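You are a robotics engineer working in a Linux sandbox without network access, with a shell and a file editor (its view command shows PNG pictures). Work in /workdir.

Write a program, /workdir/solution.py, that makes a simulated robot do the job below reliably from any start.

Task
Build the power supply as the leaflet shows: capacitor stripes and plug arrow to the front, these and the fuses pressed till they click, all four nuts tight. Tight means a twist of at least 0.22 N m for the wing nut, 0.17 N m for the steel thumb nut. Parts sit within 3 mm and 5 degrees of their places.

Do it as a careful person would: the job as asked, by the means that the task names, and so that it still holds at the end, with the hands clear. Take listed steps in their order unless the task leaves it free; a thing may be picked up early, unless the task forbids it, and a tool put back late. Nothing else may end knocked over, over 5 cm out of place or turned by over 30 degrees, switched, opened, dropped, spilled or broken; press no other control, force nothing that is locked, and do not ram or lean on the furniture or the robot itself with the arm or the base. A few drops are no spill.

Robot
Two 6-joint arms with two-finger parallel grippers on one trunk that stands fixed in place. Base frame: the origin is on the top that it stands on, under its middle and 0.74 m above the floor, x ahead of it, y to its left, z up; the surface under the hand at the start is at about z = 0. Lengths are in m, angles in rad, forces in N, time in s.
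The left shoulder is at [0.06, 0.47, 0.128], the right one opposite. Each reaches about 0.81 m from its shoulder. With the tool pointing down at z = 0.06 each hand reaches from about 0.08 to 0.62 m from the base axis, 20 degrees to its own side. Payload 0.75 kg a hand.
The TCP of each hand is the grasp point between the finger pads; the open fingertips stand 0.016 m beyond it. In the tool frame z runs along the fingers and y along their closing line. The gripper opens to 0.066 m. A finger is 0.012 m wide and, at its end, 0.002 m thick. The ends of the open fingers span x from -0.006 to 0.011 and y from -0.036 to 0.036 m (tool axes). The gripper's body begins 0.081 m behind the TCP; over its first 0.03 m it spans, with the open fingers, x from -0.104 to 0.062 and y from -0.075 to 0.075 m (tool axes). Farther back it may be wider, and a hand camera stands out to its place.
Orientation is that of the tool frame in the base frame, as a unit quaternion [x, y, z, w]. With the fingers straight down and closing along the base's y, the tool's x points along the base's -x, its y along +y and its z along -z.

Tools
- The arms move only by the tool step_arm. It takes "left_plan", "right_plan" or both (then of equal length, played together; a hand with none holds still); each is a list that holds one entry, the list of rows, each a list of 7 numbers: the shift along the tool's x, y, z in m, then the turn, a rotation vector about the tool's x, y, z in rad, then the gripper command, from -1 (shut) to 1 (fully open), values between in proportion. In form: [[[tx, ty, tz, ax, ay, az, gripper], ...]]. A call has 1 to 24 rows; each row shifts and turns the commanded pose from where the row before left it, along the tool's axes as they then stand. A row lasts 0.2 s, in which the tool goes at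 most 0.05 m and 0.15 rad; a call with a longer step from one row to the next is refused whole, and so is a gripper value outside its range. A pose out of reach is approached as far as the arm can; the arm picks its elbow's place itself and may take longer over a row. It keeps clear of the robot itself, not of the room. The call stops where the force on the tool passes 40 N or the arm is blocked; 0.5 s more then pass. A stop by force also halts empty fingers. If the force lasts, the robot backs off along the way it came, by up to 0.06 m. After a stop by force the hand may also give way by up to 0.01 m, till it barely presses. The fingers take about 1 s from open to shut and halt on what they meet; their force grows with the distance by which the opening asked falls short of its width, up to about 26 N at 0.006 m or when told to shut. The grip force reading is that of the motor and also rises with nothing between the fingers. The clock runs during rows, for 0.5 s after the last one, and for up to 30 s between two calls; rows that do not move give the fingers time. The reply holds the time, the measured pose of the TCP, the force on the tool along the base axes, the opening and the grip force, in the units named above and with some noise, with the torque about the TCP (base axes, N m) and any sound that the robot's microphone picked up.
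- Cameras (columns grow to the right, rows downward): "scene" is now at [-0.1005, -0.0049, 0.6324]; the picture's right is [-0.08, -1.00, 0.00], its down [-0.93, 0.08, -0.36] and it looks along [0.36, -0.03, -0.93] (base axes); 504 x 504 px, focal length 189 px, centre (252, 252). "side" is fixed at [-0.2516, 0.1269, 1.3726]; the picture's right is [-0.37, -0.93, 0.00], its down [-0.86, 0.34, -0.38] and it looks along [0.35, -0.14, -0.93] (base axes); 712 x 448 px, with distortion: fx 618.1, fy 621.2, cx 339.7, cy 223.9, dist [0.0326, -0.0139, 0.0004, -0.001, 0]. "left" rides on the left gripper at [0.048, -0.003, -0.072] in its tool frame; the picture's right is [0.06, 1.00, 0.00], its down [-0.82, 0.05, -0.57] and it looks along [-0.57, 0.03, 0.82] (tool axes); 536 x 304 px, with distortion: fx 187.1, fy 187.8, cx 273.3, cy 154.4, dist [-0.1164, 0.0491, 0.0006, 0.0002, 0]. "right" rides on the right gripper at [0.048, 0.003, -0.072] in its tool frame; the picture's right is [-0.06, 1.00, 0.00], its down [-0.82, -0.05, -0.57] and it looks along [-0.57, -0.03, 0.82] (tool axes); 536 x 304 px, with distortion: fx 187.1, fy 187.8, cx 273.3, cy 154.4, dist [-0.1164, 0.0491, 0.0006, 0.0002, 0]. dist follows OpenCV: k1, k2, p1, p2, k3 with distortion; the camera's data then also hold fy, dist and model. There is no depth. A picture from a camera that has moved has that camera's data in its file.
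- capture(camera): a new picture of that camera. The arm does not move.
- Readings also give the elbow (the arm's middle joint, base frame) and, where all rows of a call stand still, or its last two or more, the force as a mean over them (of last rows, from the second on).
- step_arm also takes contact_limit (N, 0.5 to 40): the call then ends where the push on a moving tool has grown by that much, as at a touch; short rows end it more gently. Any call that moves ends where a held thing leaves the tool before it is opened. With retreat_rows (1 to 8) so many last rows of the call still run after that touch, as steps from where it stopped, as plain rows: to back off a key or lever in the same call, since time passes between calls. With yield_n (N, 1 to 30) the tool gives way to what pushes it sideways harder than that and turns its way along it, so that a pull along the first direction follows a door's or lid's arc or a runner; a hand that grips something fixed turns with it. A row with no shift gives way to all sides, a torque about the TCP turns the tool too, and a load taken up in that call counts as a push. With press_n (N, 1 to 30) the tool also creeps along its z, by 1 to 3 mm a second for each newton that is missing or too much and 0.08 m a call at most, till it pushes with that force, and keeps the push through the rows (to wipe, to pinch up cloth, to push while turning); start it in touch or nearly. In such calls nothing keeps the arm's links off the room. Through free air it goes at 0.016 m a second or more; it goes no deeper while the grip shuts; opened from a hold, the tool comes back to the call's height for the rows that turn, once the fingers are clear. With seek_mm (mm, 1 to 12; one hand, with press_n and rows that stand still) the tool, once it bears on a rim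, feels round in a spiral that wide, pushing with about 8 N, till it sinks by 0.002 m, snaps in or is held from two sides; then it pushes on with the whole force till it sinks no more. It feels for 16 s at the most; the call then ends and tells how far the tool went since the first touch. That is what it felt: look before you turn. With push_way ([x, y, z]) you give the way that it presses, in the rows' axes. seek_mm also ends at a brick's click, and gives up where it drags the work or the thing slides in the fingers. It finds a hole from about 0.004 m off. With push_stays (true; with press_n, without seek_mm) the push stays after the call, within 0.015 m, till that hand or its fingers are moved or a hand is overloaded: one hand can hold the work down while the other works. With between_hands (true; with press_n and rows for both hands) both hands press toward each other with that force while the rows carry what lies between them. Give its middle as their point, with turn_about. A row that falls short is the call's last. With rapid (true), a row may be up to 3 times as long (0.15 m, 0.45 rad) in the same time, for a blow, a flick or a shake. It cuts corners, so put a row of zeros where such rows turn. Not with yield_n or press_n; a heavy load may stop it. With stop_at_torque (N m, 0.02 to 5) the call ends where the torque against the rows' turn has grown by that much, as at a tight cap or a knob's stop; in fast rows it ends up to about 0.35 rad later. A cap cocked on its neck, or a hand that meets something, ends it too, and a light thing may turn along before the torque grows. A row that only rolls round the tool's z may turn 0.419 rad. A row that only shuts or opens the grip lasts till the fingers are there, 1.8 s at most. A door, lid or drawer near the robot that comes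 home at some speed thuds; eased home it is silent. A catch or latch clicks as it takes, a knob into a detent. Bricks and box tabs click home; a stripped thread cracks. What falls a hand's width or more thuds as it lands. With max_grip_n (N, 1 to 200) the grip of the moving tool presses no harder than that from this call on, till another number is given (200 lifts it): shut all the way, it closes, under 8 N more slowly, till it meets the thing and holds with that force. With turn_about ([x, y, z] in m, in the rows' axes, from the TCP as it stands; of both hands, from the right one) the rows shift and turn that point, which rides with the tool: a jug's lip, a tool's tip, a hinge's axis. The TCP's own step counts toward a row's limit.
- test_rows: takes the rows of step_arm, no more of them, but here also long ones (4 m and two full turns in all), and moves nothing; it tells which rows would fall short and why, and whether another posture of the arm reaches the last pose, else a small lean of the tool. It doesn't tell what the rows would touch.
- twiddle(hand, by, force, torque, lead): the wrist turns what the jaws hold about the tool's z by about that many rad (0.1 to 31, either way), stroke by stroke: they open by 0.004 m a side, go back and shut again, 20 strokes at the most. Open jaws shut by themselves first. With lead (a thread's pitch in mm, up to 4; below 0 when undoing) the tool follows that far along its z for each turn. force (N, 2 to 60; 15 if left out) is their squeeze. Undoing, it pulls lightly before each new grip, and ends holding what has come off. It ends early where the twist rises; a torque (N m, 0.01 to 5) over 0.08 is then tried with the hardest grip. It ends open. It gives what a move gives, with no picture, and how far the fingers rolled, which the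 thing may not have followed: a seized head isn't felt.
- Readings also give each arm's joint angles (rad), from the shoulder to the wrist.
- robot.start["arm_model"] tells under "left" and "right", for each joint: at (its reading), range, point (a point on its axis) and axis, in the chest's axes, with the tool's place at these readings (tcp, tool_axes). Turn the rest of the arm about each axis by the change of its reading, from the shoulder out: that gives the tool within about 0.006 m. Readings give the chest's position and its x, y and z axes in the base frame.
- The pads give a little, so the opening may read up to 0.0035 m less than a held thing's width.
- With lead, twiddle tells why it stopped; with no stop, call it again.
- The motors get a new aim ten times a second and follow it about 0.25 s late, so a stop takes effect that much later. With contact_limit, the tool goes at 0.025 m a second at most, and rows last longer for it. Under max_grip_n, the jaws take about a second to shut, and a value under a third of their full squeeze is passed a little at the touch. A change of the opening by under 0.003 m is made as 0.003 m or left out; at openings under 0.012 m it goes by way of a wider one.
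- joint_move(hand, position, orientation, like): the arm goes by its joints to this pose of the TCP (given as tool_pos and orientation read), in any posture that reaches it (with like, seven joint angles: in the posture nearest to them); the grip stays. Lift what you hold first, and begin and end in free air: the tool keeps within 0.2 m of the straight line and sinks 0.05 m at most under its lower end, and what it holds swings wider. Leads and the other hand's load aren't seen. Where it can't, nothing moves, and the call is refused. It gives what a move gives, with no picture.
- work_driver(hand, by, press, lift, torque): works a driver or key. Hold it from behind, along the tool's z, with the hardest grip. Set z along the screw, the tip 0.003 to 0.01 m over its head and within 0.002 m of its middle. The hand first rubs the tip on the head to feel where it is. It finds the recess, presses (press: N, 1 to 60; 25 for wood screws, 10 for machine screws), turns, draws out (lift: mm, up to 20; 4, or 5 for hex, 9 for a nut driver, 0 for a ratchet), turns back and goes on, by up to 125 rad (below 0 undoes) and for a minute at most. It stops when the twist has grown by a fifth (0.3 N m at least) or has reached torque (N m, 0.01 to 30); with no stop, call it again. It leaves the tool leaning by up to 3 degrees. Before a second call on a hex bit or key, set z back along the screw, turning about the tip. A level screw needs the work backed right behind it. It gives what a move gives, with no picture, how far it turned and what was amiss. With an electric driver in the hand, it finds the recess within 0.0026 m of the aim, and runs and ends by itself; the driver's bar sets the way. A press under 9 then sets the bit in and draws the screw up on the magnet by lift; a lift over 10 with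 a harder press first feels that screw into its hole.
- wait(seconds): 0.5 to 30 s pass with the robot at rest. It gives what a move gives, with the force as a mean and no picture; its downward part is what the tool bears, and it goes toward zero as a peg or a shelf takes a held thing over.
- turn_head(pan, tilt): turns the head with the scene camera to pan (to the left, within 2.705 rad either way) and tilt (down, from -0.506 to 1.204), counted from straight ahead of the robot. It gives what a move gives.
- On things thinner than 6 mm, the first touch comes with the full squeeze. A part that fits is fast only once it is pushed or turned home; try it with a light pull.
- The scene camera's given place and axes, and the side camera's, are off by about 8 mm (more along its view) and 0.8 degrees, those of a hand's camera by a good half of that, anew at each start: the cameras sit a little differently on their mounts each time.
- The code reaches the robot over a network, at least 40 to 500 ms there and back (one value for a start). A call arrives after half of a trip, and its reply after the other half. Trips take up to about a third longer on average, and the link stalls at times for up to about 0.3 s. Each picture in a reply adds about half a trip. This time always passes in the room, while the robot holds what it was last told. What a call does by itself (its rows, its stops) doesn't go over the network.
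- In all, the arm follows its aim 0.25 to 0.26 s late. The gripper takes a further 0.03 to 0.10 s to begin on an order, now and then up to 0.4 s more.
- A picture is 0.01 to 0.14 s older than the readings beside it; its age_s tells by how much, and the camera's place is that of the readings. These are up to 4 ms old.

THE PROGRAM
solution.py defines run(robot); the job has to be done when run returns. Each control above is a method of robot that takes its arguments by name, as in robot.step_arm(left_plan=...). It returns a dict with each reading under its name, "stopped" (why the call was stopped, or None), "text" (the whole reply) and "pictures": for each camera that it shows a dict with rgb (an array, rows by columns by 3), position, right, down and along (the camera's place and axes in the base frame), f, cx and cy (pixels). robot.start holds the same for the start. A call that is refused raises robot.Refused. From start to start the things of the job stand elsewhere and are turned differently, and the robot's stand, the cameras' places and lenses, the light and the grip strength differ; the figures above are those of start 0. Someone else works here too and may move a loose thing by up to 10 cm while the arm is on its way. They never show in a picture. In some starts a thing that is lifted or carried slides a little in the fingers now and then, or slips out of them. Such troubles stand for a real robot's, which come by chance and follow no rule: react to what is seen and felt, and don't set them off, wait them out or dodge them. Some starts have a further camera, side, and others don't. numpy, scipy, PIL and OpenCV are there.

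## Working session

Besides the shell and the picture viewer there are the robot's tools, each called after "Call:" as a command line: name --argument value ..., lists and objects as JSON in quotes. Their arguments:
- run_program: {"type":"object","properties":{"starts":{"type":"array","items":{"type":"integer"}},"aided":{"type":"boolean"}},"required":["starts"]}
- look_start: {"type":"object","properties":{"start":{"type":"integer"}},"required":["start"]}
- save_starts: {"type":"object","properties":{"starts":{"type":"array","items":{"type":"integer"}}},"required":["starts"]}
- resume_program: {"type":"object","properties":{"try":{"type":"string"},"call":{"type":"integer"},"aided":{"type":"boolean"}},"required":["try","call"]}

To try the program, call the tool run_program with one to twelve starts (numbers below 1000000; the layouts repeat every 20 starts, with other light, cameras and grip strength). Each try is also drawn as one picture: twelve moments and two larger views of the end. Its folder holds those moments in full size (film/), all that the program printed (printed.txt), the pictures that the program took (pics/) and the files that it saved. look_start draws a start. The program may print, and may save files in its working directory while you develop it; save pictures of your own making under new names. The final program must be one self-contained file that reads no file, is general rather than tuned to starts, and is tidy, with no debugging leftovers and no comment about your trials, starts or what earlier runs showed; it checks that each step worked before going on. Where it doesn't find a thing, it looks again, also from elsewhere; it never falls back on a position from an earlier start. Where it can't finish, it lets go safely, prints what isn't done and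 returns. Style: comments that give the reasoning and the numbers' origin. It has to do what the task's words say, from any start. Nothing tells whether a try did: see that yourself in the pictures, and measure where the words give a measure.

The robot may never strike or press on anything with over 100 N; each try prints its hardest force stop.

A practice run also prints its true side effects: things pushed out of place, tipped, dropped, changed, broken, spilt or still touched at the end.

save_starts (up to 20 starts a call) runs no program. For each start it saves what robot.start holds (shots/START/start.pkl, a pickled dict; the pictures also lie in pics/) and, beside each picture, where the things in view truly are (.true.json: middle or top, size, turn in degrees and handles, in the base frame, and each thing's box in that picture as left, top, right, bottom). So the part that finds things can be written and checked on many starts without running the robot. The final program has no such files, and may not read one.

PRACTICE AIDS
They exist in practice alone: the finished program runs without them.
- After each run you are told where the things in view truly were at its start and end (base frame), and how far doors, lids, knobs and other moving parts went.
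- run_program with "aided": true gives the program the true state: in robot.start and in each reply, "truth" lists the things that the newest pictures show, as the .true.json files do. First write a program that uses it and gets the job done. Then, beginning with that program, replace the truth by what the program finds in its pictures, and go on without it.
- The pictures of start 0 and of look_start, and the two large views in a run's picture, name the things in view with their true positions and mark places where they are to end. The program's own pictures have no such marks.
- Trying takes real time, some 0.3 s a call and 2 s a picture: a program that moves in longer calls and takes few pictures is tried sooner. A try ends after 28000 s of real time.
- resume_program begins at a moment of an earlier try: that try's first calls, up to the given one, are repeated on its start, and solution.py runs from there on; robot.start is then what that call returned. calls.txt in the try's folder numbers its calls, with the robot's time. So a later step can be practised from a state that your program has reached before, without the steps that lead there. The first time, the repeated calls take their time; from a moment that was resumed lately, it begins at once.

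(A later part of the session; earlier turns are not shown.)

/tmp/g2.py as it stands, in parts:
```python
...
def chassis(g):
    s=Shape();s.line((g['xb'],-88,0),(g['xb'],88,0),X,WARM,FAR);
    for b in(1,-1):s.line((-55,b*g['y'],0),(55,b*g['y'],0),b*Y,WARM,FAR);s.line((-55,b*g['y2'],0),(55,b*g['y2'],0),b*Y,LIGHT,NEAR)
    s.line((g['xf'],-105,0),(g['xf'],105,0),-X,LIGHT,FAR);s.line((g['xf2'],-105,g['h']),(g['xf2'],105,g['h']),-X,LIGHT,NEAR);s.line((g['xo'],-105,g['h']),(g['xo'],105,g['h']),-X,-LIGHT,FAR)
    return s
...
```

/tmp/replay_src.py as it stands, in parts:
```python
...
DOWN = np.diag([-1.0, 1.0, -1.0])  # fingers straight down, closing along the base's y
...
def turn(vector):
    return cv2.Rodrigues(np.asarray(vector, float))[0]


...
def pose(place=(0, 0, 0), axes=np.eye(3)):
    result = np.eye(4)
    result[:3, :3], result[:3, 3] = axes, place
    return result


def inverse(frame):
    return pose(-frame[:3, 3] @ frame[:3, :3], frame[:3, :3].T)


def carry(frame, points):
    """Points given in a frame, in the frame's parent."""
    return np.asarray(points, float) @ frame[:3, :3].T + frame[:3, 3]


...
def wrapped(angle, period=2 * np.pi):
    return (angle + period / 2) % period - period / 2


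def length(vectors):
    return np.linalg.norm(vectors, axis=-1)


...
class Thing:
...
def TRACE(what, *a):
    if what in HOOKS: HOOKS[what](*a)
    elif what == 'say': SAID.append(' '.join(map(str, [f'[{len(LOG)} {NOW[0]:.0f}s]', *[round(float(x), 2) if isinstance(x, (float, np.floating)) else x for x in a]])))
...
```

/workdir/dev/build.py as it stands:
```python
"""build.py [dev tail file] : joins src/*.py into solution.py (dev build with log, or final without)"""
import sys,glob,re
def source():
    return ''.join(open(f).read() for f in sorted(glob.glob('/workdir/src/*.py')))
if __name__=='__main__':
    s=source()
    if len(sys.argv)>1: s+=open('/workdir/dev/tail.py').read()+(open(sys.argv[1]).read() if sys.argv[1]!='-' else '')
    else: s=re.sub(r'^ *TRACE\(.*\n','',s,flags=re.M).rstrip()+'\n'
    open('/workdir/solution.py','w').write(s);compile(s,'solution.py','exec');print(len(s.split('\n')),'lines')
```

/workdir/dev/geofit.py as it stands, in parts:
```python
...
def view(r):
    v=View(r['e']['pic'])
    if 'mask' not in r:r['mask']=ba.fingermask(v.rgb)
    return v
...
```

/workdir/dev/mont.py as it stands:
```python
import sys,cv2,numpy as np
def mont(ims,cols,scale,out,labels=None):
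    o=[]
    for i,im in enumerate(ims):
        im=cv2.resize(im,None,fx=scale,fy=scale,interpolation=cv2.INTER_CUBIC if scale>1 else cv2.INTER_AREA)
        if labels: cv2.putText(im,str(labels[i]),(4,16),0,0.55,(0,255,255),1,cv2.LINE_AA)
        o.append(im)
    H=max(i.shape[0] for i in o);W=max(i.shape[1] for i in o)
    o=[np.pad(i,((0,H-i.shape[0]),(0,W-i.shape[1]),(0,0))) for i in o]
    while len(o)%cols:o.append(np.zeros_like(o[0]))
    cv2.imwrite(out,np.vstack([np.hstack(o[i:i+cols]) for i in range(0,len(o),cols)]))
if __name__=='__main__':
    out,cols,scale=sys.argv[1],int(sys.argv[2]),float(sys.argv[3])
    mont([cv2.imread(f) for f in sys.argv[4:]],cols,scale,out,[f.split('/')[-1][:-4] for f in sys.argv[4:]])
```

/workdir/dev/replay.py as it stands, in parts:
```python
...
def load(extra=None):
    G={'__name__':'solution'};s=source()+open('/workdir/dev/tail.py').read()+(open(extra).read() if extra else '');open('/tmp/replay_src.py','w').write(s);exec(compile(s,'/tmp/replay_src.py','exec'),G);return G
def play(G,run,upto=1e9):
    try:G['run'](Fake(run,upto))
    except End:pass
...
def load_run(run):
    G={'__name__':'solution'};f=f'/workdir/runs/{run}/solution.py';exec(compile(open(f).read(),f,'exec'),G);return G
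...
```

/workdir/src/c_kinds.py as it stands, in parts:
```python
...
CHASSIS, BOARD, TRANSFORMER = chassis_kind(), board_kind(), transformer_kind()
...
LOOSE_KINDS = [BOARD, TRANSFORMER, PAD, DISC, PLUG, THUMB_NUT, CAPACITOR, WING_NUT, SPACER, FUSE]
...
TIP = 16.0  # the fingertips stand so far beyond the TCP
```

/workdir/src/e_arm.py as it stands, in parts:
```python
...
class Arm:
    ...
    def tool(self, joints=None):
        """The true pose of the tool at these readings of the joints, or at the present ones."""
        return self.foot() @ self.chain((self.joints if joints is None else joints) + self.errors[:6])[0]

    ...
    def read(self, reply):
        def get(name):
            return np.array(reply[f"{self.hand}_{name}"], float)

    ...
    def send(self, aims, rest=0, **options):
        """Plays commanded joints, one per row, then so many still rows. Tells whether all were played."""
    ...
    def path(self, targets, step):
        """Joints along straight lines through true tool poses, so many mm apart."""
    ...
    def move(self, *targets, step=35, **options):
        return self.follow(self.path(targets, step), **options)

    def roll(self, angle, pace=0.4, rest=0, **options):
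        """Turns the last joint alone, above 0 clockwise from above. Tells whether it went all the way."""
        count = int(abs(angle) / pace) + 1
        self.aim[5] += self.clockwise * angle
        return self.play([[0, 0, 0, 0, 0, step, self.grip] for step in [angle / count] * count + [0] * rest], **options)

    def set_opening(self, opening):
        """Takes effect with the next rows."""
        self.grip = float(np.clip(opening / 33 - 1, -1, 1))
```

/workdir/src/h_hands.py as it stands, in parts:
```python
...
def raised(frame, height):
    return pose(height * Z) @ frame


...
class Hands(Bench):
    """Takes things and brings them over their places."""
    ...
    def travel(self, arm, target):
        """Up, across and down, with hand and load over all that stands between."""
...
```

```bash
cd /workdir && export OMP_NUM_THREADS=1 OPENBLAS_NUM_THREADS=1
cat > dev/state.py <<'E'
def snapshot(b):
    import copy
    arms = [{k: v for k, v in a.__dict__.items() if k not in ('robot', 'reply', 'view')} for a in b.arms]
    things = [{**t.__dict__, 'kind': t.kind.name, 'holder': t.holder and t.holder.hand} for t in b.world.things]
    return copy.deepcopy(dict(arms=arms, things=things, cov=b.world.cov, tray=b.tray, parking=[b.parking[a] for a in b.arms]))
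def restore(b, d):
    kinds = {k.name: k for k in LOOSE_KINDS + [CHASSIS]}; hands = {a.hand: a for a in b.arms}
    for a, e in zip(b.arms, d['arms']): a.__dict__.update(e); a.read(b.robot.start)
    b.world.things = []
    for e in d['things']:
        t = Thing(None, None); t.__dict__.update({**e, 'kind': kinds[e['kind']], 'holder': hands.get(e['holder'])}); b.world.things.append(t)
    b.chassis = b.world.things[0]; b.world.cov = d['cov']; b.tray = d['tray']; b.parking = dict(zip(b.arms, d['parking']))
E
sed -i "s#s+=open('/workdir/dev/tail.py').read()#s+=open('/workdir/dev/tail.py').read()+open('/workdir/dev/state.py').read()#" dev/build.py
sed -i "s#source()+open('/workdir/dev/tail.py').read()#source()+open('/workdir/dev/tail.py').read()+open('/workdir/dev/state.py').read()#" dev/replay.py
mkdir -p states
cat > /tmp/r3.py <<'E'
import sys;sys.path.insert(0,'/workdir/dev')
from replay import *
from state import snapshot
run=sys.argv[1];G=load_run(run);S={};snaps={}
def look(b,v,out):
    S['b']=b;n=len(G['LOG']);snaps[n]=snapshot(b);snaps[n]['out']=[out.get(t) for t in b.world.things];snaps[n]['hand']=v.arm.hand
def say(*a):
    if a[0] in('roll','tight','   seen'):
        b=S['b'];arm=b.view.arm;T=arm.tool();C=b.chassis.pose
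        P=G['carry'](C,[(x,y,42) for x,y in G['BOLTS']]+[(x,y-39,25) for x,y in G['CORNERS']]);p=G['carry'](G['inverse'](T),P);p=p[np.argmin(np.hypot(p[:,0],p[:,1]))]
        print(len(G['LOG']),arm.hand,a[0],p,arm.opening,arm.torque[2],round(arm.joints[5],2),np.degrees(T[2,:2]))
G['HOOKS']['look']=look;G['HOOKS']['say']=say
play(G,run)
pickle.dump(snaps,open(f'/workdir/states/{run}.pkl','wb'))
E
(python3 /tmp/r3.py 013_start5 > /tmp/n5.txt &  python3 /tmp/r3.py 013_start3 > /tmp/n3.txt; wait); awk '$1>=560 && $1<=584 || $1>=660 && $1<=676' /tmp/n5.txt; awk '$1>=680 && $1<=698 || $1>=775 && $1<=788' /tmp/n3.txt; ls -la states
```

```text
560 right roll [-1.05  0.54 10.06] 21.8 0.05 1.99 [-0.02  0.04]
564 right    seen [ 0.38  0.51 10.53] 34.0 -0.02 -2.71 [-0.    0.08]
566 right roll [-0.45  0.4  11.61] 22.599999999999998 0.04 1.99 [-0.2  -0.12]
570 right    seen [-0.31  0.77 12.52] 33.7 0.01 -2.71 [0.05 0.16]
572 right roll [-1.14  0.31 10.85] 21.8 0.12 1.98 [0.1  0.12]
576 right    seen [-0.5  -0.01 10.77] 34.0 0.0 -2.72 [-0.1   0.07]
578 right roll [-3.95 -0.96 10.89] 21.8 -0.19 -2.33 [ 0.23 -0.19]
579 right tight [-4.34 -0.84 10.92] 21.5 0.1 -2.31 [ 0.44 -0.12]
580 right tight [-5.11 -0.89 10.85] 21.5 0.22 -2.26 [ 0.48 -0.16]
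581 right tight [-5.65 -0.82 10.86] 21.5 0.22 -2.2 [ 0.47 -0.2 ]
582 right tight [-6.54 -0.7  10.78] 21.1 0.11 -2.13 [ 0.45 -0.27]
583 right tight [-9.1  -1.37 11.18] 18.9 -0.14 -2.04 [ 0.41 -0.26]
584 right tight [-9.68 -1.4  11.17] 18.5 -0.1 -1.99 [ 0.38 -0.22]
661 right    seen [-1.23  1.06 12.62] 34.0 -0.02 -2.7 [ 0.14 -0.28]
663 right roll [-2.83 -0.66 13.03] 21.8 0.01 1.99 [0.14 0.23]
667 right    seen [-1.75  1.65 13.28] 34.0 -0.01 -2.71 [ 0.36 -0.16]
669 right roll [-3.57  0.42 12.53] 21.8 -0.15 -1.92 [ 0.35 -0.16]
670 right tight [-3.48  0.41 12.52] 21.8 0.19 -1.91 [ 0.33 -0.16]
671 right tight [-3.1   0.6  12.61] 21.8 0.21 -1.85 [ 0.29 -0.12]
672 right tight [-3.35  0.67 12.54] 21.8 0.21 -1.79 [ 0.49 -0.09]
673 right tight [-3.94  0.83 12.53] 21.8 0.23 -1.73 [ 0.39 -0.14]
674 right tight [-5.36  0.5  12.41] 21.5 0.09 -1.66 [ 0.37 -0.05]
675 right tight [-10.75   0.33  12.3 ] 17.8 -0.02 -1.59 [0.36 0.11]
676 right tight [-10.88   0.59  12.29] 17.8 0.3 -1.56 [0.64 0.09]
680 right    seen [-0.38  1.09 10.05] 33.7 -0.03 -2.71 [ 0.17 -0.12]
682 right roll [ 0.12  0.34 10.16] 22.4 0.11 1.98 [ 0.04 -0.14]
686 right    seen [-0.49  0.39 10.29] 34.3 0.02 -2.71 [ 0.02 -0.07]
688 right roll [-2.55 -0.79  9.44] 21.8 -0.17 -2.32 [ 0.42 -0.01]
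689 right tight [-2.56 -0.78  9.44] 21.8 0.2 -2.31 [ 0.41 -0.01]
690 right tight [-2.74 -0.79  9.43] 21.8 0.2 -2.26 [ 0.41 -0.03]
691 right tight [-2.97 -0.68  9.43] 21.8 0.28 -2.2 [ 0.42 -0.06]
692 right tight [-3.06 -0.62  9.43] 21.8 0.23 -2.14 [ 0.41 -0.07]
693 right tight [-3.27 -0.58  9.34] 21.8 0.28 -2.09 [ 0.39 -0.1 ]
694 right tight [-3.7  -0.53  9.33] 21.8 0.3 -2.02 [ 0.39 -0.12]
695 right tight [-4.21 -0.12  9.4 ] 21.8 0.31 -1.96 [ 0.42 -0.24]
696 right tight [-5.08 -0.32  9.5 ] 21.5 0.15 -1.89 [ 0.42 -0.2 ]
697 right tight [-6.26 -0.45  9.39] 21.1 0.14 -1.82 [ 0.36 -0.19]
698 right tight [-7.02 -0.39  9.3 ] 20.5 0.07 -1.76 [ 0.34 -0.16]
777 right    seen [-1.66  0.93 12.79] 34.0 -0.05 -2.71 [ 0.31 -0.19]
779 right roll [-1.78 -0.54 11.81] 21.8 -0.28 -2.26 [ 0.11 -0.15]
780 right tight [-1.78 -0.53 11.81] 21.8 0.2 -2.26 [ 0.12 -0.14]
781 right tight [-1.9  -0.52 11.8 ] 21.8 0.29 -2.2 [ 0.12 -0.13]
782 right tight [-2.08 -0.45 11.79] 21.8 0.26 -2.14 [ 0.26 -0.06]
783 right tight [-2.24 -0.45 11.78] 21.8 0.28 -2.09 [ 0.34 -0.02]
784 right tight [-2.36 -0.35 11.78] 21.8 0.32 -2.03 [0.42 0.01]
785 right tight [-2.83 -0.15 11.97] 22.1 0.31 -1.97 [ 0.29 -0.12]
786 right tight [-3.48  0.05 12.02] 22.1 0.33 -1.9 [ 0.53 -0.15]
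787 right tight [-4.26 -0.28 11.96] 21.8 0.09 -1.83 [ 0.23 -0.14]
788 right tight [-5.12 -0.35 11.83] 21.5 0.04 -1.75 [ 0.38 -0.08]
total 115444
drwxr-xr-x 2 agent agent     4096 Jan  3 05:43 .
drwxr-xr-x 9 agent agent     4096 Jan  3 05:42 ..
-rw-r--r-- 1 agent agent 62004304 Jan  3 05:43 013_start3.pkl
-rw-r--r-- 1 agent agent 56199806 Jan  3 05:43 013_start5.pkl
```

```bash
cd /workdir && export OMP_NUM_THREADS=1 OPENBLAS_NUM_THREADS=1; python3 - <<'E'
import pickle
S=pickle.load(open('/workdir/states/013_start5.pkl','rb'));pickle.dump(S[576],open('/workdir/states/a.pkl','wb'))
E
sed -n '574,578p' runs/013_start5/calls.txt | cut -c1-100
cat > /tmp/x3.py <<'E'
def experiment(robot):
    b=Hands(robot);restore(b,pickle.load(open('/workdir/states/a.pkl','rb')))
    left,right=b.arms;C=b.chassis
    def tr(arm,name):
        T=[t for t in arm.reply.get('truth',[]) if t['name'].endswith(name) and length(np.array(t['centre'][:2])*1e3-arm.tool()[:2,3])<40]
        return T[0] if T else dict(yaw=None,centre=[0,0,0])
    def trial(arm,name,P,hd,x,z,wide,shut,back,steps,limit):
        def T(h):return pose(P,turn(Z*hd))@pose((x,0,z+TIP+h),DOWN)
        arm.set_opening(wide);arm.send([],rest=1)
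        arm.move(T(12),step=5);b.look(arm);arm.move(T(0),step=3)
        arm.set_opening(shut);arm.send([],rest=2);b.look(arm)
        TRACE('say','TRIAL',name,x,z,shut,carry(inverse(arm.tool()),P),arm.opening,tr(arm,name)['yaw'])
        if back:arm.roll(-back)
        w=arm.opening
        ok=arm.roll(2.0,pace=0.1,stop_at_torque=0.12)
        for i in range(steps):
            TRACE('say',' ',round(np.degrees(arm.joints[5]),1),tr(arm,name)['yaw'],arm.torque[2],round(arm.opening,1),carry(inverse(arm.tool()),P).round(1),arm.force.round(0))
            if i and abs(arm.torque[2])>limit or arm.opening<w-1.6:break
            arm.roll(0.06,rest=1)
        arm.set_opening(wide);arm.send([],rest=2);TRACE('say','end',tr(arm,name))
    P=carry(C.pose,(-53,14,15.8))
    for x,z,hd in ((2.5,2,0.5),(4,2,0.5),(1,2,0.5),(2.5,5,0.5)):
        trial(right,'thumb nut',P,hd,x,z,34,0,0.8,10,0.5)
    right.move(raised(right.tool(),40));b.travel(right,b.parking[right])
    P=carry(C.pose,(-37,72,34));left.set_opening(44)
    b.travel(left,pose(P+Z*50,DOWN));b.look(left);left.send([],rest=1)
    for x,z,shut,back in ((2,3,0,0),(2,3,0,1),(0,3,0,1),(2,3,20,3)):
        hd=wrapped(np.radians(tr(left,'wing nut')['yaw'])-.5,np.pi)+.5
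        trial(left,'wing nut',P,hd,x,z,44,shut,back,14,0.45)
E
python3 dev/build.py /tmp/x3.py
```

```text
574 838.1 s step_arm
575 839.2 s step_arm
576 839.5 s capture
577 840.9 s step_arm
578 842.1 s step_arm
1250 lines
```

Call:
resume_program --try "013_start5" --call 576 --aided true

```text
start 5: the program ran to its end; ended at 1051 s after 159 calls; force stops 0; side effects: none; picture: runs/014_start5/film.png
truly, at the start (base frame, m): red rubber pad middle [0.327, 0.235, 0.016], turned -90.0 degrees; ring transformer middle [0.203, 0.24, 0.019], turned -90.0 degrees; clamp disc middle [0.32, 0.323, 0.016], turned -90.0 degrees; red rubber pad middle [0.327, 0.153, 0.016], turned -90.0 degrees; ring transformer middle [0.203, 0.153, 0.019], turned -90.0 degrees; clamp disc middle [0.21, 0.323, 0.016], turned -90.0 degrees; white spacer middle [0.28, -0.175, 0.012], turned -90.0 degrees; white spacer middle [0.235, -0.175, 0.012], turned -90.0 degrees; white spacer middle [0.28, -0.223, 0.012], turned -90.0 degrees; white spacer middle [0.235, -0.223, 0.012], turned -90.0 degrees; regulator board middle [0.307, -0.33, 0.031], turned -90.0 degrees; wing nut middle [0.268, 0.277, 0.014], turned -78.0 degrees; wing nut middle [0.268, 0.195, 0.014], turned -103.0 degrees; steel thumb nut middle [0.185, -0.173, 0.012], turned -90.0 degrees; steel thumb nut middle [0.185, -0.227, 0.012], turned -90.0 degrees; blue capacitor middle [0.337, -0.173, 0.025], turned -55.0 degrees
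truly, at the end (base frame, m): red rubber pad middle [0.228, 0.059, 0.015], turned -90.0 degrees; ring transformer middle [0.228, 0.059, 0.031], turned -90.0 degrees; clamp disc middle [0.228, 0.059, 0.046], turned -85.0 degrees; red rubber pad middle [0.301, 0.059, 0.016], turned -95.0 degrees; ring transformer middle [0.301, 0.058, 0.031], turned -98.0 degrees; clamp disc middle [0.301, 0.059, 0.047], turned -54.0 degrees; white spacer middle [0.317, 0.0, 0.021], turned -75.0 degrees; white spacer middle [0.211, -0.106, 0.021], turned -89.0 degrees; white spacer middle [0.317, -0.106, 0.021], turned -90.0 degrees; white spacer middle [0.212, 0.0, 0.021], turned -119.0 degrees; regulator board middle [0.265, -0.053, 0.044], turned -91.0 degrees; wing nut middle [0.302, 0.058, 0.062], turned -95.0 degrees; wing nut middle [0.228, 0.058, 0.056], turned 20.0 degrees; steel thumb nut middle [0.185, -0.172, 0.012], turned -90.0 degrees; steel thumb nut middle [0.212, 0.0, 0.037], turned 115.0 degrees; blue capacitor middle [0.336, -0.173, 0.025], turned -55.0 degrees
end 159 1050.5 7
```

```bash
cd /workdir; grep -v ">> stopped" runs/014_start5/said.txt | cut -c1-150
```

```text
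[7 851s] TRIAL thumb nut 2.5 2 0 [ 1.48  0.21 18.08] 21.8 138.0
[9 856s]   38.9 137.0 -0.14 21.8 [ 2.   0.3 17.6] [1. 2. 5.]
[10 857s]   40.0 136.0 0.13 21.8 [ 2.1  0.4 17.6] [ 0. -1.  2.]
[11 858s]   43.1 133.0 0.21 21.8 [ 2.2  0.4 17.6] [ 1. -1.  1.]
[12 859s]   46.3 130.0 0.26 21.8 [ 2.4  0.4 17.6] [1. 1. 2.]
[13 860s]   49.7 128.0 0.3 21.8 [ 2.5  0.3 17.6] [ 1. -0.  4.]
[14 862s]   53.1 125.0 0.28 22.2 [ 2.3  0.3 17.6] [ 1. -3.  1.]
[15 863s]   56.3 122.0 0.29 22.2 [ 2.5  0.3 17.6] [ 0. -2.  0.]
[16 864s]   59.6 120.0 0.37 22.2 [ 2.7  0.2 17.6] [ 0. -4.  1.]
[17 865s]   63.1 118.0 0.33 22.2 [ 3.3  0.2 17.7] [ 1. -0.  1.]
[18 866s]   66.8 118.0 0.29 22.6 [ 3.7  0.2 17.6] [ 1. -3.  2.]
[20 869s] end {'name': 'steel thumb nut', 'centre': [0.213, -0.002, 0.037], 'size': [0.024, 0.023, 0.014], 'yaw': 117.0, 'tilt': 0, 'foot_top_z': [0.0
[26 875s] TRIAL thumb nut 4 2 0 [ 4.65  0.28 16.27] 22.9 117.0
[28 879s]   4.5 135.0 -0.17 21.8 [ 4.3  0.2 16.2] [0. 2. 5.]
[29 880s]   5.3 134.0 0.17 21.8 [ 4.4  0.2 16.2] [-1. -0.  0.]
[30 881s]   8.5 131.0 0.22 21.8 [ 4.4  0.2 16.2] [2. 2. 0.]
[31 882s]   11.7 129.0 0.29 21.8 [ 4.4  0.2 16.2] [ 0. -2. -1.]
[32 883s]   15.1 126.0 0.27 21.8 [ 4.6  0.3 16.2] [ 1. -0.  0.]
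[33 884s]   18.2 124.0 0.3 21.8 [ 4.7  0.3 16.1] [ 0. -1. -1.]
[34 886s]   21.4 121.0 0.33 22.2 [ 4.8  0.3 16.1] [ 1. -0.  0.]
[35 887s]   24.6 119.0 0.36 22.2 [ 4.8  0.2 15.9] [ 1. -1. -1.]
[36 888s]   28.3 117.0 0.34 22.2 [ 5.1  0.3 15.9] [-0. -2. -0.]
[37 889s]   32.3 117.0 0.34 22.6 [ 5.3  0.2 15.8] [1. 1. 1.]
[39 891s] end {'name': 'steel thumb nut', 'centre': [0.213, -0.002, 0.037], 'size': [0.024, 0.023, 0.014], 'yaw': 117.0, 'tilt': 0, 'foot_top_z': [0.0
[45 897s] TRIAL thumb nut 1 2 0 [ 0.91  0.19 17.19] 22.9 117.0
[47 901s]   5.2 134.0 -0.17 21.8 [ 0.8  0.1 16.7] [0. 1. 4.]
[48 902s]   5.7 134.0 0.15 21.8 [ 0.9  0.2 16.7] [-0. -0.  1.]
[49 903s]   9.2 131.0 0.23 21.8 [ 0.8  0.1 16.7] [-0. -2. -1.]
[50 904s]   12.3 128.0 0.24 21.8 [ 0.7  0.1 16.7] [-0. -4.  0.]
[51 905s]   15.7 125.0 0.29 21.8 [ 0.7  0.2 16.7] [-0. -3.  0.]
[52 906s]   18.7 123.0 0.36 21.8 [ 0.7  0.2 16.7] [1. 1. 2.]
[53 908s]   22.0 120.0 0.32 21.8 [ 0.6  0.2 16.6] [ 1. -0.  3.]
[54 909s]   25.1 118.0 0.39 21.8 [ 0.6  0.1 16.6] [ 1. -1.  3.]
[55 910s]   28.5 116.0 0.42 22.2 [ 0.3  0.1 16.7] [ 0. -0.  4.]
[56 911s]   32.3 115.0 0.38 22.2 [-0.3  0.1 16.6] [-1. -3.  5.]
[58 914s] end {'name': 'steel thumb nut', 'centre': [0.213, -0.001, 0.037], 'size': [0.024, 0.023, 0.014], 'yaw': 114.0, 'tilt': 0, 'foot_top_z': [0.0
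[64 920s] TRIAL thumb nut 2.5 5 0 [ 1.4  -0.25 21.08] 22.9 114.0
[66 923s]   4.2 135.0 -0.18 21.8 [ 0.7 -0.  20.6] [0. 1. 1.]
[67 924s]   5.3 134.0 0.21 21.8 [ 0.6 -0.  20.6] [ 1. -0. -0.]
[68 925s]   8.3 132.0 0.24 21.8 [ 0.6 -0.1 20.6] [1. 2. 1.]
[69 926s]   11.5 129.0 0.23 21.8 [ 0.7 -0.  20.6] [1. 1. 1.]
[70 927s]   14.9 126.0 0.25 21.8 [ 0.7 -0.  20.6] [2. 1. 2.]
[71 928s]   17.9 123.0 0.32 21.8 [ 0.6 -0.  20.6] [1. 2. 0.]
[72 930s]   21.2 121.0 0.36 21.8 [ 0.6 -0.1 20.6] [ 0. -1.  3.]
[73 931s]   24.4 118.0 0.37 21.8 [ 0.5 -0.1 20.6] [ 1. -1.  4.]
[74 932s]   27.7 116.0 0.4 22.2 [ 0.4 -0.  20.5] [ 1. -0.  5.]
[75 933s]   31.5 115.0 0.39 22.2 [-0.1 -0.2 20.5] [ 1. -2.  4.]
[77 936s] end {'name': 'steel thumb nut', 'centre': [0.213, -0.001, 0.037], 'size': [0.024, 0.023, 0.014], 'yaw': 114.0, 'tilt': 0, 'foot_top_z': [0.0
[89 954s] TRIAL wing nut 2 3 0 [ 2.43  0.52 17.9 ] 12.6 30.0
[90 958s]   60.1 -2.0 -0.03 12.6 [ 3.   0.5 17.5] [1. 0. 0.]
[91 959s]   58.4 -3.0 0.18 12.6 [ 2.9  0.5 17.6] [-1. -1. -1.]
[92 960s]   54.9 -4.0 0.19 12.6 [ 2.7  0.5 17.6] [-1.  0. -1.]
[93 962s]   51.5 -4.0 0.2 12.6 [ 2.6  0.4 17.6] [-1.  0. -1.]
[94 963s]   47.7 -4.0 0.11 12.9 [ 2.3  0.6 17.8] [-0.  2. -1.]
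[95 964s]   44.0 -4.0 0.1 12.9 [ 2.2  0.6 17.8] [-1.  2. -1.]
[96 965s]   40.1 -4.0 0.04 12.9 [ 2.   0.6 17.8] [-2.  3. -2.]
[97 966s]   36.8 -4.0 0.05 12.6 [ 2.   0.4 17.9] [-1.  2. -1.]
[98 967s]   33.3 -4.0 0.09 12.6 [ 2.   0.4 17.8] [-0. -0. -3.]
[99 968s]   31.0 -4.0 0.16 12.6 [ 2.3  0.4 17.8] [ 1. -3.  1.]
[100 970s]   27.9 -7.0 0.21 12.6 [ 2.4  0.4 17.8] [ 0. -4. -0.]
[101 971s]   24.5 -10.0 0.28 12.6 [ 2.4  0.4 17.8] [-0. -4. -3.]
[102 972s]   21.5 -13.0 0.28 12.6 [ 2.4  0.2 17.7] [ 1. -4.  0.]
[103 973s]   18.0 -16.0 0.34 12.6 [ 2.4  0.2 17.8] [-0. -2. -4.]
[105 976s] end {'name': 'wing nut', 'centre': [0.229, 0.057, 0.056], 'size': [0.034, 0.013, 0.017], 'yaw': -19.0, 'tilt': 0, 'foot_top_z': [0.048, 0.0
[111 982s] TRIAL wing nut 2 3 0 [ 0.17  0.19 16.46] 12.6 -19.0
[113 988s]   61.6 -4.0 -0.09 12.2 [-0.8  0.5 15.7] [ 1. -0.  0.]
[114 989s]   59.5 -4.0 0.16 12.6 [-1.   0.4 15.7] [-0. -1. -1.]
[115 990s]   56.7 -4.0 0.18 12.6 [-1.2  0.5 15.7] [ 1. -2.  5.]
[116 991s]   53.0 -4.0 0.24 12.6 [-1.5  0.3 16. ] [-1.  3.  5.]
[117 992s]   49.6 -5.0 0.19 12.6 [-1.9  0.3 16. ] [-1.  2.  4.]
[118 994s]   45.0 -5.0 0.06 12.6 [-2.5  0.5 15.8] [-2.  4.  4.]
[119 995s]   42.3 -5.0 0.17 12.6 [-2.8  0.4 15.7] [-3.  5.  1.]
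[120 996s]   39.6 -7.0 0.25 12.2 [-2.9  0.5 15.7] [-3.  5.  2.]
[121 997s]   36.5 -9.0 0.28 12.2 [-2.9  0.5 15.7] [-2.  3.  1.]
[122 998s]   33.1 -13.0 0.3 12.2 [-2.7  0.3 15.7] [-2.  3. -0.]
[123 999s]   29.9 -16.0 0.33 12.6 [-2.7  0.2 15.7] [-2.  4. -3.]
[124 1000s]   26.6 -19.0 0.35 12.6 [-2.7  0.2 15.7] [-3.  4. -2.]
[125 1002s]   23.5 -22.0 0.44 12.6 [-2.8  0.3 15.7] [-3.  6. -0.]
[126 1003s]   20.5 -25.0 0.46 12.6 [-2.7  0.3 15.7] [-4.  5.  3.]
[127 1004s] end {'name': 'wing nut', 'centre': [0.229, 0.057, 0.056], 'size': [0.034, 0.013, 0.017], 'yaw': -25.0, 'tilt': 0, 'foot_top_z': [0.048, 0.
[133 1011s] TRIAL wing nut 0 3 0 [-0.96  0.35 15.25] 12.2 -25.0
[135 1016s]   57.9 2.0 -0.05 9.6 [-7.2 -0.1 15.3] [ 0. -1.  5.]
[136 1018s] end {'name': 'wing nut', 'centre': [0.229, 0.057, 0.056], 'size': [0.034, 0.013, 0.017], 'yaw': 2.0, 'tilt': 0, 'foot_top_z': [0.048, 0.06
[142 1024s] TRIAL wing nut 2 3 20 [ 1.26  0.18 18.03] 19.6 2.0
[143 1027s]    >> left hand out of reach, approached as far as the arm can: row 6 (row 6: joint 6 at its end (1 is at the shoulder); short by 0.001 m 
[144 1032s]   61.6 38.0 0.09 20.0 [ 4.4 -1.8 15.3] [ 1. -1. -0.]
[145 1034s]   58.2 33.0 0.1 20.0 [ 4.2 -1.9 15.3] [-1.  0.  1.]
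[146 1035s]   54.7 29.0 0.11 20.0 [ 4.1 -2.2 15.3] [ 0. -0.  0.]
[147 1036s]   51.3 24.0 0.08 20.4 [ 3.9 -2.4 15.3] [ 1. -1. -0.]
[148 1037s]   47.9 23.0 0.1 20.4 [ 4.1 -2.4 15.6] [ 2. -4.  0.]
[149 1038s]   44.5 19.0 0.08 20.4 [ 3.9 -2.5 15.6] [ 1. -3. -1.]
[150 1039s]   40.6 23.0 0.08 20.0 [ 5.1 -2.5 16.4] [ 1. -1. -2.]
[151 1040s]   37.4 26.0 0.09 20.7 [ 6.5 -3.6 16.4] [ 2. -4. -1.]
[152 1042s]   34.2 20.0 0.09 20.4 [ 6.3 -3.5 16.4] [ 2. -4. -1.]
[153 1043s]   31.8 36.0 0.05 21.8 [ 8.6 -4.9 16.7] [ 1. -2. -4.]
[154 1044s]   28.2 33.0 0.09 21.5 [ 8.4 -4.7 16.9] [ 2. -4. -4.]
[155 1046s]   25.3 30.0 0.06 21.5 [ 8.7 -4.5 17. ] [ 1. -4. -1.]
[156 1047s]   21.7 26.0 0.12 21.5 [ 8.6 -4.5 17. ] [ 1. -4. -6.]
[157 1048s]   18.4 23.0 0.17 21.8 [ 8.5 -4.6 17. ] [ 2. -7. -5.]
[159 1050s] end {'name': 'wing nut', 'centre': [0.228, 0.058, 0.056], 'size': [0.034, 0.013, 0.017], 'yaw': 20.0, 'tilt': 0, 'foot_top_z': [0.048, 0.0
```

```bash
cd /workdir && export OMP_NUM_THREADS=1 OPENBLAS_NUM_THREADS=1
cat > /tmp/m1.py <<'E'
import sys,os,pickle,cv2,numpy as np
def pics(run):
    d=f'/workdir/runs/{run}';s,L=pickle.load(open(d+'/log.pkl','rb'))
    P=sorted([f for f in os.listdir(d+'/pics') if f.endswith('png') and not f.startswith('000')],key=lambda f:int(f.split('_')[0]))
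    idx=[i+1 for i,e in enumerate(L) if e[2]['pictures']];P=P[len(P)-len(idx):]
    return s,L,{i:f'{d}/pics/{p}' for i,p in zip(idx,P)}
if __name__=='__main__':
    ims=[];cols=int(os.environ.get('C',6))
    for a in sys.argv[1:]:
        if '_' in a:s,L,P=pics(a);continue
        n=int(a)
        while n not in P:n-=1
        o=cv2.imread(P[n])[::-1,::-1][95:215,203:323];o=cv2.resize(o,None,fx=2,fy=2,interpolation=cv2.INTER_CUBIC);cv2.putText(o,str(n),(3,15),0,.5,(0,255,255),1);ims.append(o)
    while len(ims)%cols:ims.append(ims[0]*0)
    cv2.imwrite('/tmp/o.png',np.vstack([np.hstack(ims[i:i+cols]) for i in range(0,len(ims),cols)]))
E
cp /tmp/m1.py dev/crops.py
grep -A12 "===== fuse" runs/013_start3/said.txt | grep "taken\|lifted\|hold" | cut -c1-100;  grep -A12 "===== fuse" runs/013_start5/said.txt | grep "taken\|lifted\|hold" | cut -c1-100 | tail -5
python3 dev/crops.py 013_start5 694 696 698 702 706 715 513 515 517 521 525 529 328 330 332 335 339 343 368 370 372 375 377 379
```

```text
[806 1233s] taken True [ 1.34  0.17 12.34]
[808 1236s] lifted True 5.0 [ 1.34  0.16 12.34] [-0.01  0.02 -0.1 ]
[812 1246s] hold (False, 'slid') 5.0 [ 1.34  0.16 12.34] [-0.  0.  0.]
[814 1247s] hold True 5.0 [ 1.36  0.17 12.66] [-0.53 -0.98 -0.05]
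[816 1250s] hold True 5.0 [ 1.36  0.14 12.76] [-0.48  0.18 -0.19]
[849 1294s] taken True [ 0.77 -0.45 11.87]
[851 1296s] lifted True 5.0 [ 0.77 -0.44 11.86] [ 0.01 -0.04 -0.05]
[854 1302s] hold (True, 'slid') 5.0 [ 0.74 -0.4  19.69] [ 0.2   5.43 -0.01]
[856 1304s] hold (True, 'slid') 5.0 [ 0.6  -0.24 18.24] [ 0.95  6.52 -0.87]
[858 1306s] hold True 5.0 [ 0.63 -0.23 18.32] [0.71 0.51 0.03]
[741 1084s] taken True [ 2.19  0.43 12.48]
[743 1086s] lifted True 5.2 [ 2.2   0.43 12.52] [-0.01 -0.07  1.39]
[747 1095s] hold True 5.2 [ 2.21  0.43 12.62] [-0.   -0.05  0.21]
[749 1097s] hold True 5.2 [ 2.22  0.42 12.71] [-0.   -0.07 -0.01]
[751 1099s] hold True 5.2 [ 2.23  0.42 12.79] [ 0.   -0.07 -0.08]
```

View /tmp/o.png

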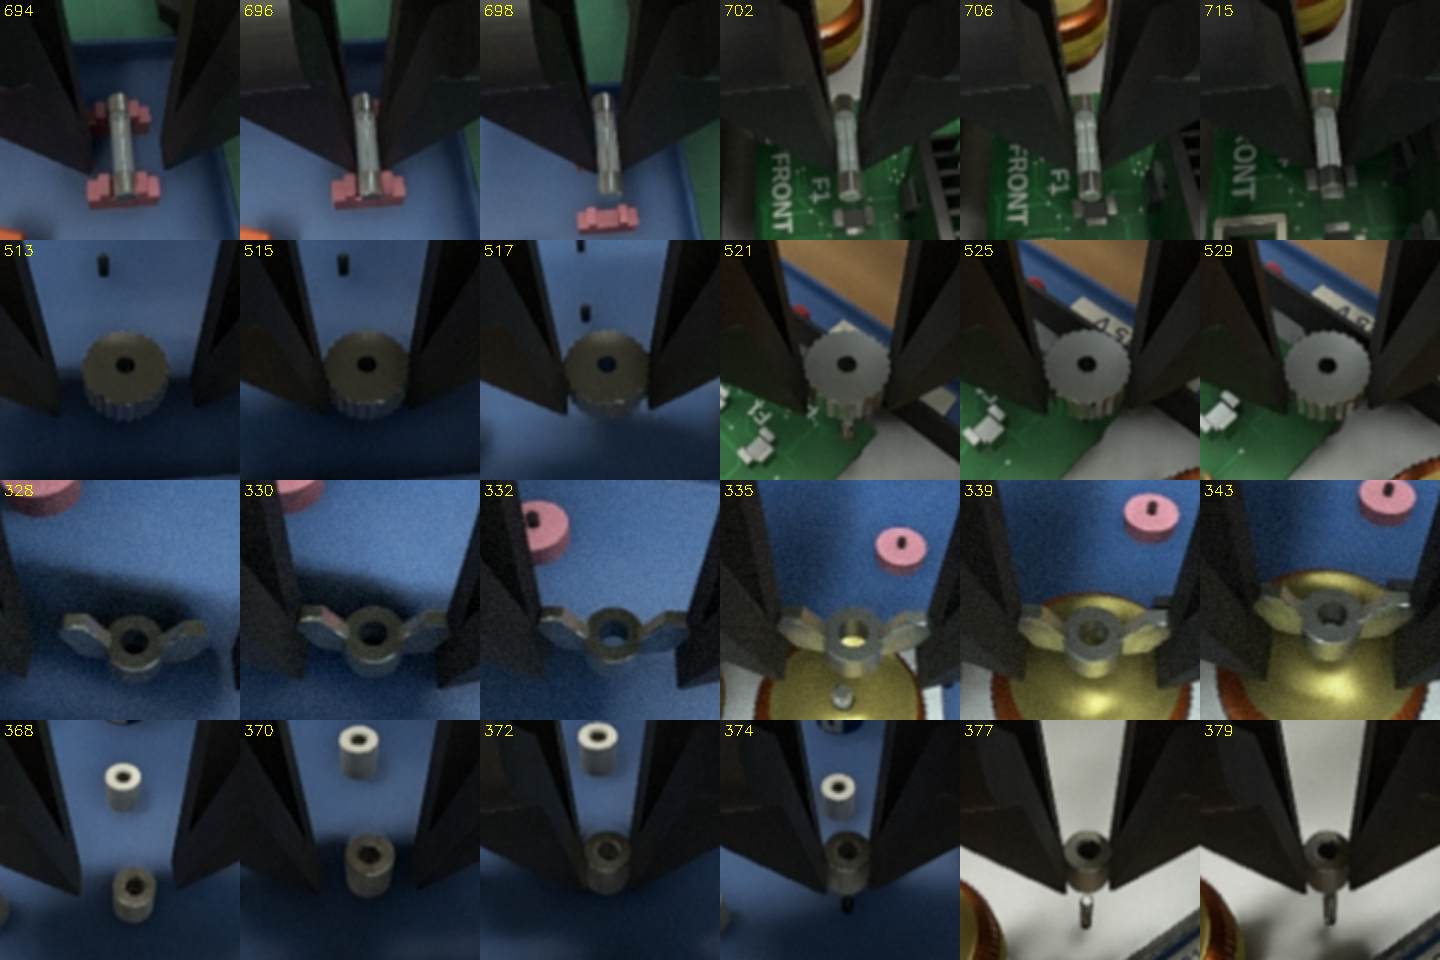

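```bash
cd /workdir && export OMP_NUM_THREADS=1 OPENBLAS_NUM_THREADS=1; cat > dev/snap.py <<'E'
"""snap.py RUN: replays a try with its own source and stores the state after each look"""
import sys;sys.path.insert(0,'/workdir/dev')
from replay import *
from state import snapshot
run=sys.argv[1];G=load_run(run);snaps={}
def look(b,v,out):
    n=len(G['LOG']);snaps[n]=snapshot(b);snaps[n]['out']=[out.get(t) for t in b.world.things];snaps[n]['hand']=v.arm.hand
G['HOOKS']['look']=look
play(G,run)
pickle.dump(snaps,open(f'/workdir/states/{run}.pkl','wb'))
E
(python3 dev/snap.py 013_start2 & (python3 dev/snap.py 012_start2; python3 dev/snap.py 012_start3); wait) 2>&1 | tail -3
cat > /tmp/t2.py <<'E'
import pickle,sys,numpy as np
np.set_printoptions(precision=1,suppress=True)
for run in sys.argv[1:]:
    s,L=pickle.load(open(f'/workdir/runs/{run}/log.pkl','rb'));S=pickle.load(open(f'/workdir/states/{run}.pkl','rb'));last=None
    from scipy.spatial.transform import Rotation
    cur=None
    for i,(n,k,o) in enumerate(L,1):
        if i in S:
            H=[(j,t) for j,t in enumerate(S[i]['things']) if t['holder']]
            cur=H[0] if H else None
        if not cur or n=='capture' or not o.get('truth'):continue
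        j,t=cur;h=t['holder'];p=np.array(o[h+'_tool_pos'])*1e3;R=Rotation.from_quat(o[h+'_orientation']).as_matrix()
        if k[h+'_plan'][0][-1][6]>-.99:cur=None;continue
        T=sorted([x for x in o['truth'] if t['kind'] in x['name']],key=lambda x:np.linalg.norm(np.array(x['centre'])*1e3-p))
        if not T:continue
        d=(np.array(T[0]['centre'])*1e3-p)@R
        if np.linalg.norm(d)>45:continue
        if j!=last:last=j;d0=d;tl=0;print(run,i,t['kind'],end='; ')
        elif np.linalg.norm(d-d0)>1.9 and abs(d-d0)[2]>1.5 or abs(T[0]['tilt']-tl)>2:print('\n   ',i,t['kind'],d-d0,T[0]['tilt'],o[h+'_grip_width'],o[h+'_contact_force'])
        d0=d;tl=T[0]['tilt']
E
python3 /tmp/t2.py 012_start2 012_start3 013_start2 013_start3 013_start5
```

```text
solution.Failed: out of the right arm's reach

end 238 537.1 39
012_start2 52 spacer; 012_start2 86 spacer; 012_start2 112 spacer; 012_start2 138 spacer; 012_start2 163 board; 012_start3 52 spacer; 012_start3 78 spacer; 012_start3 104 spacer; 012_start3 143 spacer; 012_start3 168 board; 012_start3 191 thumb nut; Traceback (most recent call last):
  File "/tmp/t2.py", line 13, in <module>
    if k[h+'_plan'][0][-1][6]>-.99:cur=None;continue
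       ~^^^^^^^^^^^
KeyError: 'right_plan'
```

```bash
cd /workdir && export OMP_NUM_THREADS=1 OPENBLAS_NUM_THREADS=1; sed -i "s/if k\[h+'_plan'\]\[0\]/if h+'_plan' not in k or k[h+'_plan'][0]/" /tmp/t2.py; python3 /tmp/t2.py 013_start2 013_start3 013_start5 | sed 's/013_start//g'; grep -n "slid" runs/013_start[235]/said.txt | grep True | cut -c6-120
```

```text
2 50 pad; 2 83 pad; 2 115 transformer; 2 152 transformer; 
    155 transformer [ 0.5 -1.4  3.3] 0 0.0575 [-3.0, 4.6, -3.9]
2 198 clamp disc; 
    201 clamp disc [-0.9 -0.3  2.1] 0 0.0449 [-1.2, 3.0, -0.7]
3 50 pad; 3 82 pad; 3 113 transformer; 3 147 transformer; 3 199 clamp disc; 3 242 clamp disc; 3 264 wing nut; 3 370 wing nut; 
    379 wing nut [0.  0.9 0.2] 4 0.0323 [0.3, 0.2, 1.9]

    380 wing nut [ 0.5  0.  -0. ] 0 0.0323 [-1.3, 1.8, 6.1]

    383 wing nut [-2.7  2.  -1.5] 0 0.0323 [-0.8, 1.1, 6.1]
3 478 spacer; 3 507 spacer; 3 536 spacer; 3 574 spacer; 3 601 board; 3 626 thumb nut; 
    634 thumb nut [0.2 0.5 0.1] 3 0.0228 [1.5, 6.4, -0.9]

    640 thumb nut [-3.1 -7.  -2.7] 0 0.0231 [-0.5, -2.6, 1.8]
3 717 thumb nut; 3 935 capacitor; 5 50 pad; 5 83 pad; 5 114 transformer; 5 146 transformer; 5 179 clamp disc; 5 201 clamp disc; 5 224 wing nut; 
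    237 wing nut [ 8.7  2.3 -6.2] 0 0.03 [1.5, 0.7, 0.4]
5 331 wing nut; 
    341 wing nut [-0.1  0.1 -2. ] 0 0.03 [0.0, 0.8, 8.1]
5 373 spacer; 
    376 spacer [12.9  0.1  2.5] 0 0.0118 [0.1, 0.9, 2.4]
5 401 spacer; 5 430 spacer; 
    433 spacer [-2.2  3.8  2.8] 0 0.0118 [1.0, 1.3, 2.2]
5 464 spacer; 5 492 board; 
    495 board [ 5.5 11.1  3.6] 0 0.0474 [-4.2, -4.5, -1.5]
5 516 thumb nut; 
    519 thumb nut [-10.8 -32.3   2.8] 0 0.0229 [-1.1, -4.1, -1.9]
5 607 thumb nut; 5 827 capacitor; 013_start2/said.txt:81:[156 208s] hold (True, 'slid') 57.5 [ 1.54  0.01 24.8 ] [-0.13 -0.04 -0.  ]
013_start3/said.txt:484:[854 1302s] hold (True, 'slid') 5.0 [ 0.74 -0.4  19.69] [ 0.2   5.43 -0.01]
013_start3/said.txt:486:[856 1304s] hold (True, 'slid') 5.0 [ 0.6  -0.24 18.24] [ 0.95  6.52 -0.87]
013_start3/said.txt:560:[984 1474s] hold (True, 'slid') 22.8 [ 1.05  0.01 27.95] [ 0.48 -0.21 -0.06]
013_start5/said.txt:78:[152 240s] hold (True, 'slid') 57.3 [ 1.48  0.06 39.67] [ 0.2  -0.08 -0.  ]
013_start5/said.txt:131:[230 345s] hold (True, 'slid') 32.6 [-1.34  0.13 18.63] [-0.03  0.61 -0.34]
013_start5/said.txt:184:[337 506s] hold (True, 'slid') 30.7 [-1.3  -0.23 16.73] [-0.95 -0.46  0.13]
013_start5/said.txt:186:[339 508s] hold (True, 'slid') 30.7 [-1.26 -0.05 10.28] [ 3.16 -0.3  -0.3 ]
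013_start5/said.txt:213:[377 562s] hold (True, 'slid') 11.8 [ 1.72 -0.15 17.94] [-1.83 -1.08  0.  ]
013_start5/said.txt:234:[407 600s] hold (True, 'slid') 11.8 [ 0.34 -0.12 17.2 ] [-0.46  0.73 -0.  ]
013_start5/said.txt:403:[702 1034s] hold (True, 'slid') 5.2 [ 1.42  0.42 19.13] [ 0.13  1.08 -0.11]
013_start5/said.txt:405:[704 1036s] hold (True, 'slid') 5.2 [ 1.42  0.36 20.64] [ 0.18  3.66 -0.64]
```

```bash
cd /workdir && export OMP_NUM_THREADS=1; sed -n '72,80p' runs/013_start5/said.txt | cut -c1-140; python3 - <<'E'
import pickle
s,L=pickle.load(open('/workdir/runs/013_start5/log.pkl','rb'))
for i in range(144,156):
    n,k,o=L[i-1];print(i,n,o.get('left_tool_pos'),o.get('left_grip_width'),[t['centre'] for t in o['truth'] if 'transf' in t['name']])
E
sed -i 's/\[95:215,203:323\];o=cv2.resize(o,None,fx=2,fy=2,/[155-W:155+W,263-W:263+W];o=cv2.resize(o,(240,240),/; s/ims=\[\];cols/W=int(os.environ.get("W",60));ims=[];cols/' dev/crops.py
W=110 python3 dev/crops.py 013_start5 147 152 013_start3 980 984 013_start2 153 156 199 202 231 232 234 236;  tail -12 runs/013_start2/said.txt | cut -c1-150 | head -5;  grep -n -A8 "===== clamp" runs/013_start2/said.txt | cut -c1-150
```

```text
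[142 228s] down transformer [-0.23  0.49 -0.51]
[144 230s] shut 57.7 [ 1.41 -0.31 22.63] [-0.39  1.02  8.41] 32.1
[145 230s] taken True [ 1.26 -0.03 22.77]
[147 233s] lifted False 57.3 [ 1.26 -0.03 22.77] [ 0.04 -0.12  0.  ]
[150 238s] hold (False, 'slid') 57.3 [ 1.26 -0.03 22.77] [0. 0. 0.]
[151 240s] over transformer [ 0.11  0.63 -1.11] [-1.4  1.7 -1.8]
[152 240s] hold (True, 'slid') 57.3 [ 1.48  0.06 39.67] [ 0.2  -0.08 -0.  ]
[153 242s] over transformer [ 0.29 -0.77 -0.96] [ 2.  -0.7 -4.9]
[154 242s] hold True 57.3 [ 1.54  0.1  39.78] [ 0.05  0.03 -0.  ]
144 step_arm [0.1996, 0.1495, 0.0301] 0.0577 [[0.229, 0.057, 0.031], [0.203, 0.153, 0.019]]
145 capture None None [[0.229, 0.057, 0.031], [0.203, 0.153, 0.019]]
146 step_arm [0.1996, 0.148, 0.0556] 0.0573 [[0.229, 0.057, 0.031], [0.203, 0.152, 0.027]]
147 capture None None [[0.229, 0.057, 0.031], [0.203, 0.152, 0.027]]
148 step_arm [0.1987, 0.147, 0.0982] 0.0573 [[0.229, 0.057, 0.031], [0.203, 0.151, 0.069]]
149 step_arm [0.3006, 0.0568, 0.1039] 0.0573 [[0.229, 0.057, 0.031], [0.303, 0.06, 0.075]]
150 capture None None [[0.229, 0.057, 0.031], [0.303, 0.059, 0.075]]
151 step_arm [0.3004, 0.0549, 0.0912] 0.0573 [[0.229, 0.057, 0.031], [0.302, 0.058, 0.063]]
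152 capture None None [[0.229, 0.057, 0.031], [0.302, 0.058, 0.063]]
153 step_arm [0.3008, 0.0535, 0.1003] 0.0573 [[0.229, 0.057, 0.031], [0.303, 0.056, 0.071]]
154 capture None None [[0.229, 0.057, 0.031], [0.303, 0.056, 0.072]]
155 step_arm [0.3008, 0.0535, 0.0967] 0.0573 [[0.229, 0.057, 0.031], [0.303, 0.056, 0.068]]
    try: globals().get('experiment', _run)(r)
         ~~~~~~~~~~~~~~~~~~~~~~~~~~~~~~~~~^^^
  File "solution.py", line 1268, in experiment
    for t,xy in zip(of(kind),BOLTS):thread(left,t,pose((*xy,z)),BOLT_TOP,gap)
                                    ~~~~~~^^^^^^^^^^^^^^^^^^^^^^^^^^^^^^^^^^^
108:[189 242s] ===== clamp disc
109-[192 248s] down clamp disc [ 0.72 -0.68  0.68]
110-[194 249s] down clamp disc [ 0.66 -0.84 -0.29]
111-[196 250s] shut 44.9 [ 1.29  0.58 11.8 ] [-0.43  0.    3.59] 29.5
112-[197 250s] taken True [ 1.21  0.02 11.83]
113-[199 253s] lifted True 44.9 [ 1.21  0.03 11.79] [-0.16  0.09 -0.  ]
114-[202 258s] hold True 44.9 [ 1.21  0.01 11.9 ] [ 0.09 -0.15 -0.  ]
115-[203 259s] over clamp disc [ 0.14  0.5  -0.44] [ 0.2 -2.1  1.4]
116-[204 259s] hold True 44.9 [ 1.2   0.02 11.85] [ 0.01 -0.18  0.  ]
--
138:[232 286s] ===== clamp disc
139-[234 290s] FAILED the clamp disc is not where it was
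140-Traceback (most recent call last):
141-  File "solution.py", line 1203, in run
142-    try: globals().get('experiment', _run)(r)
143-         ~~~~~~~~~~~~~~~~~~~~~~~~~~~~~~~~~^^^
144-  File "solution.py", line 1268, in experiment
145-    for t,xy in zip(of(kind),BOLTS):thread(left,t,pose((*xy,z)),BOLT_TOP,gap)
146-                                    ~~~~~~^^^^^^^^^^^^^^^^^^^^^^^^^^^^^^^^^^^
```

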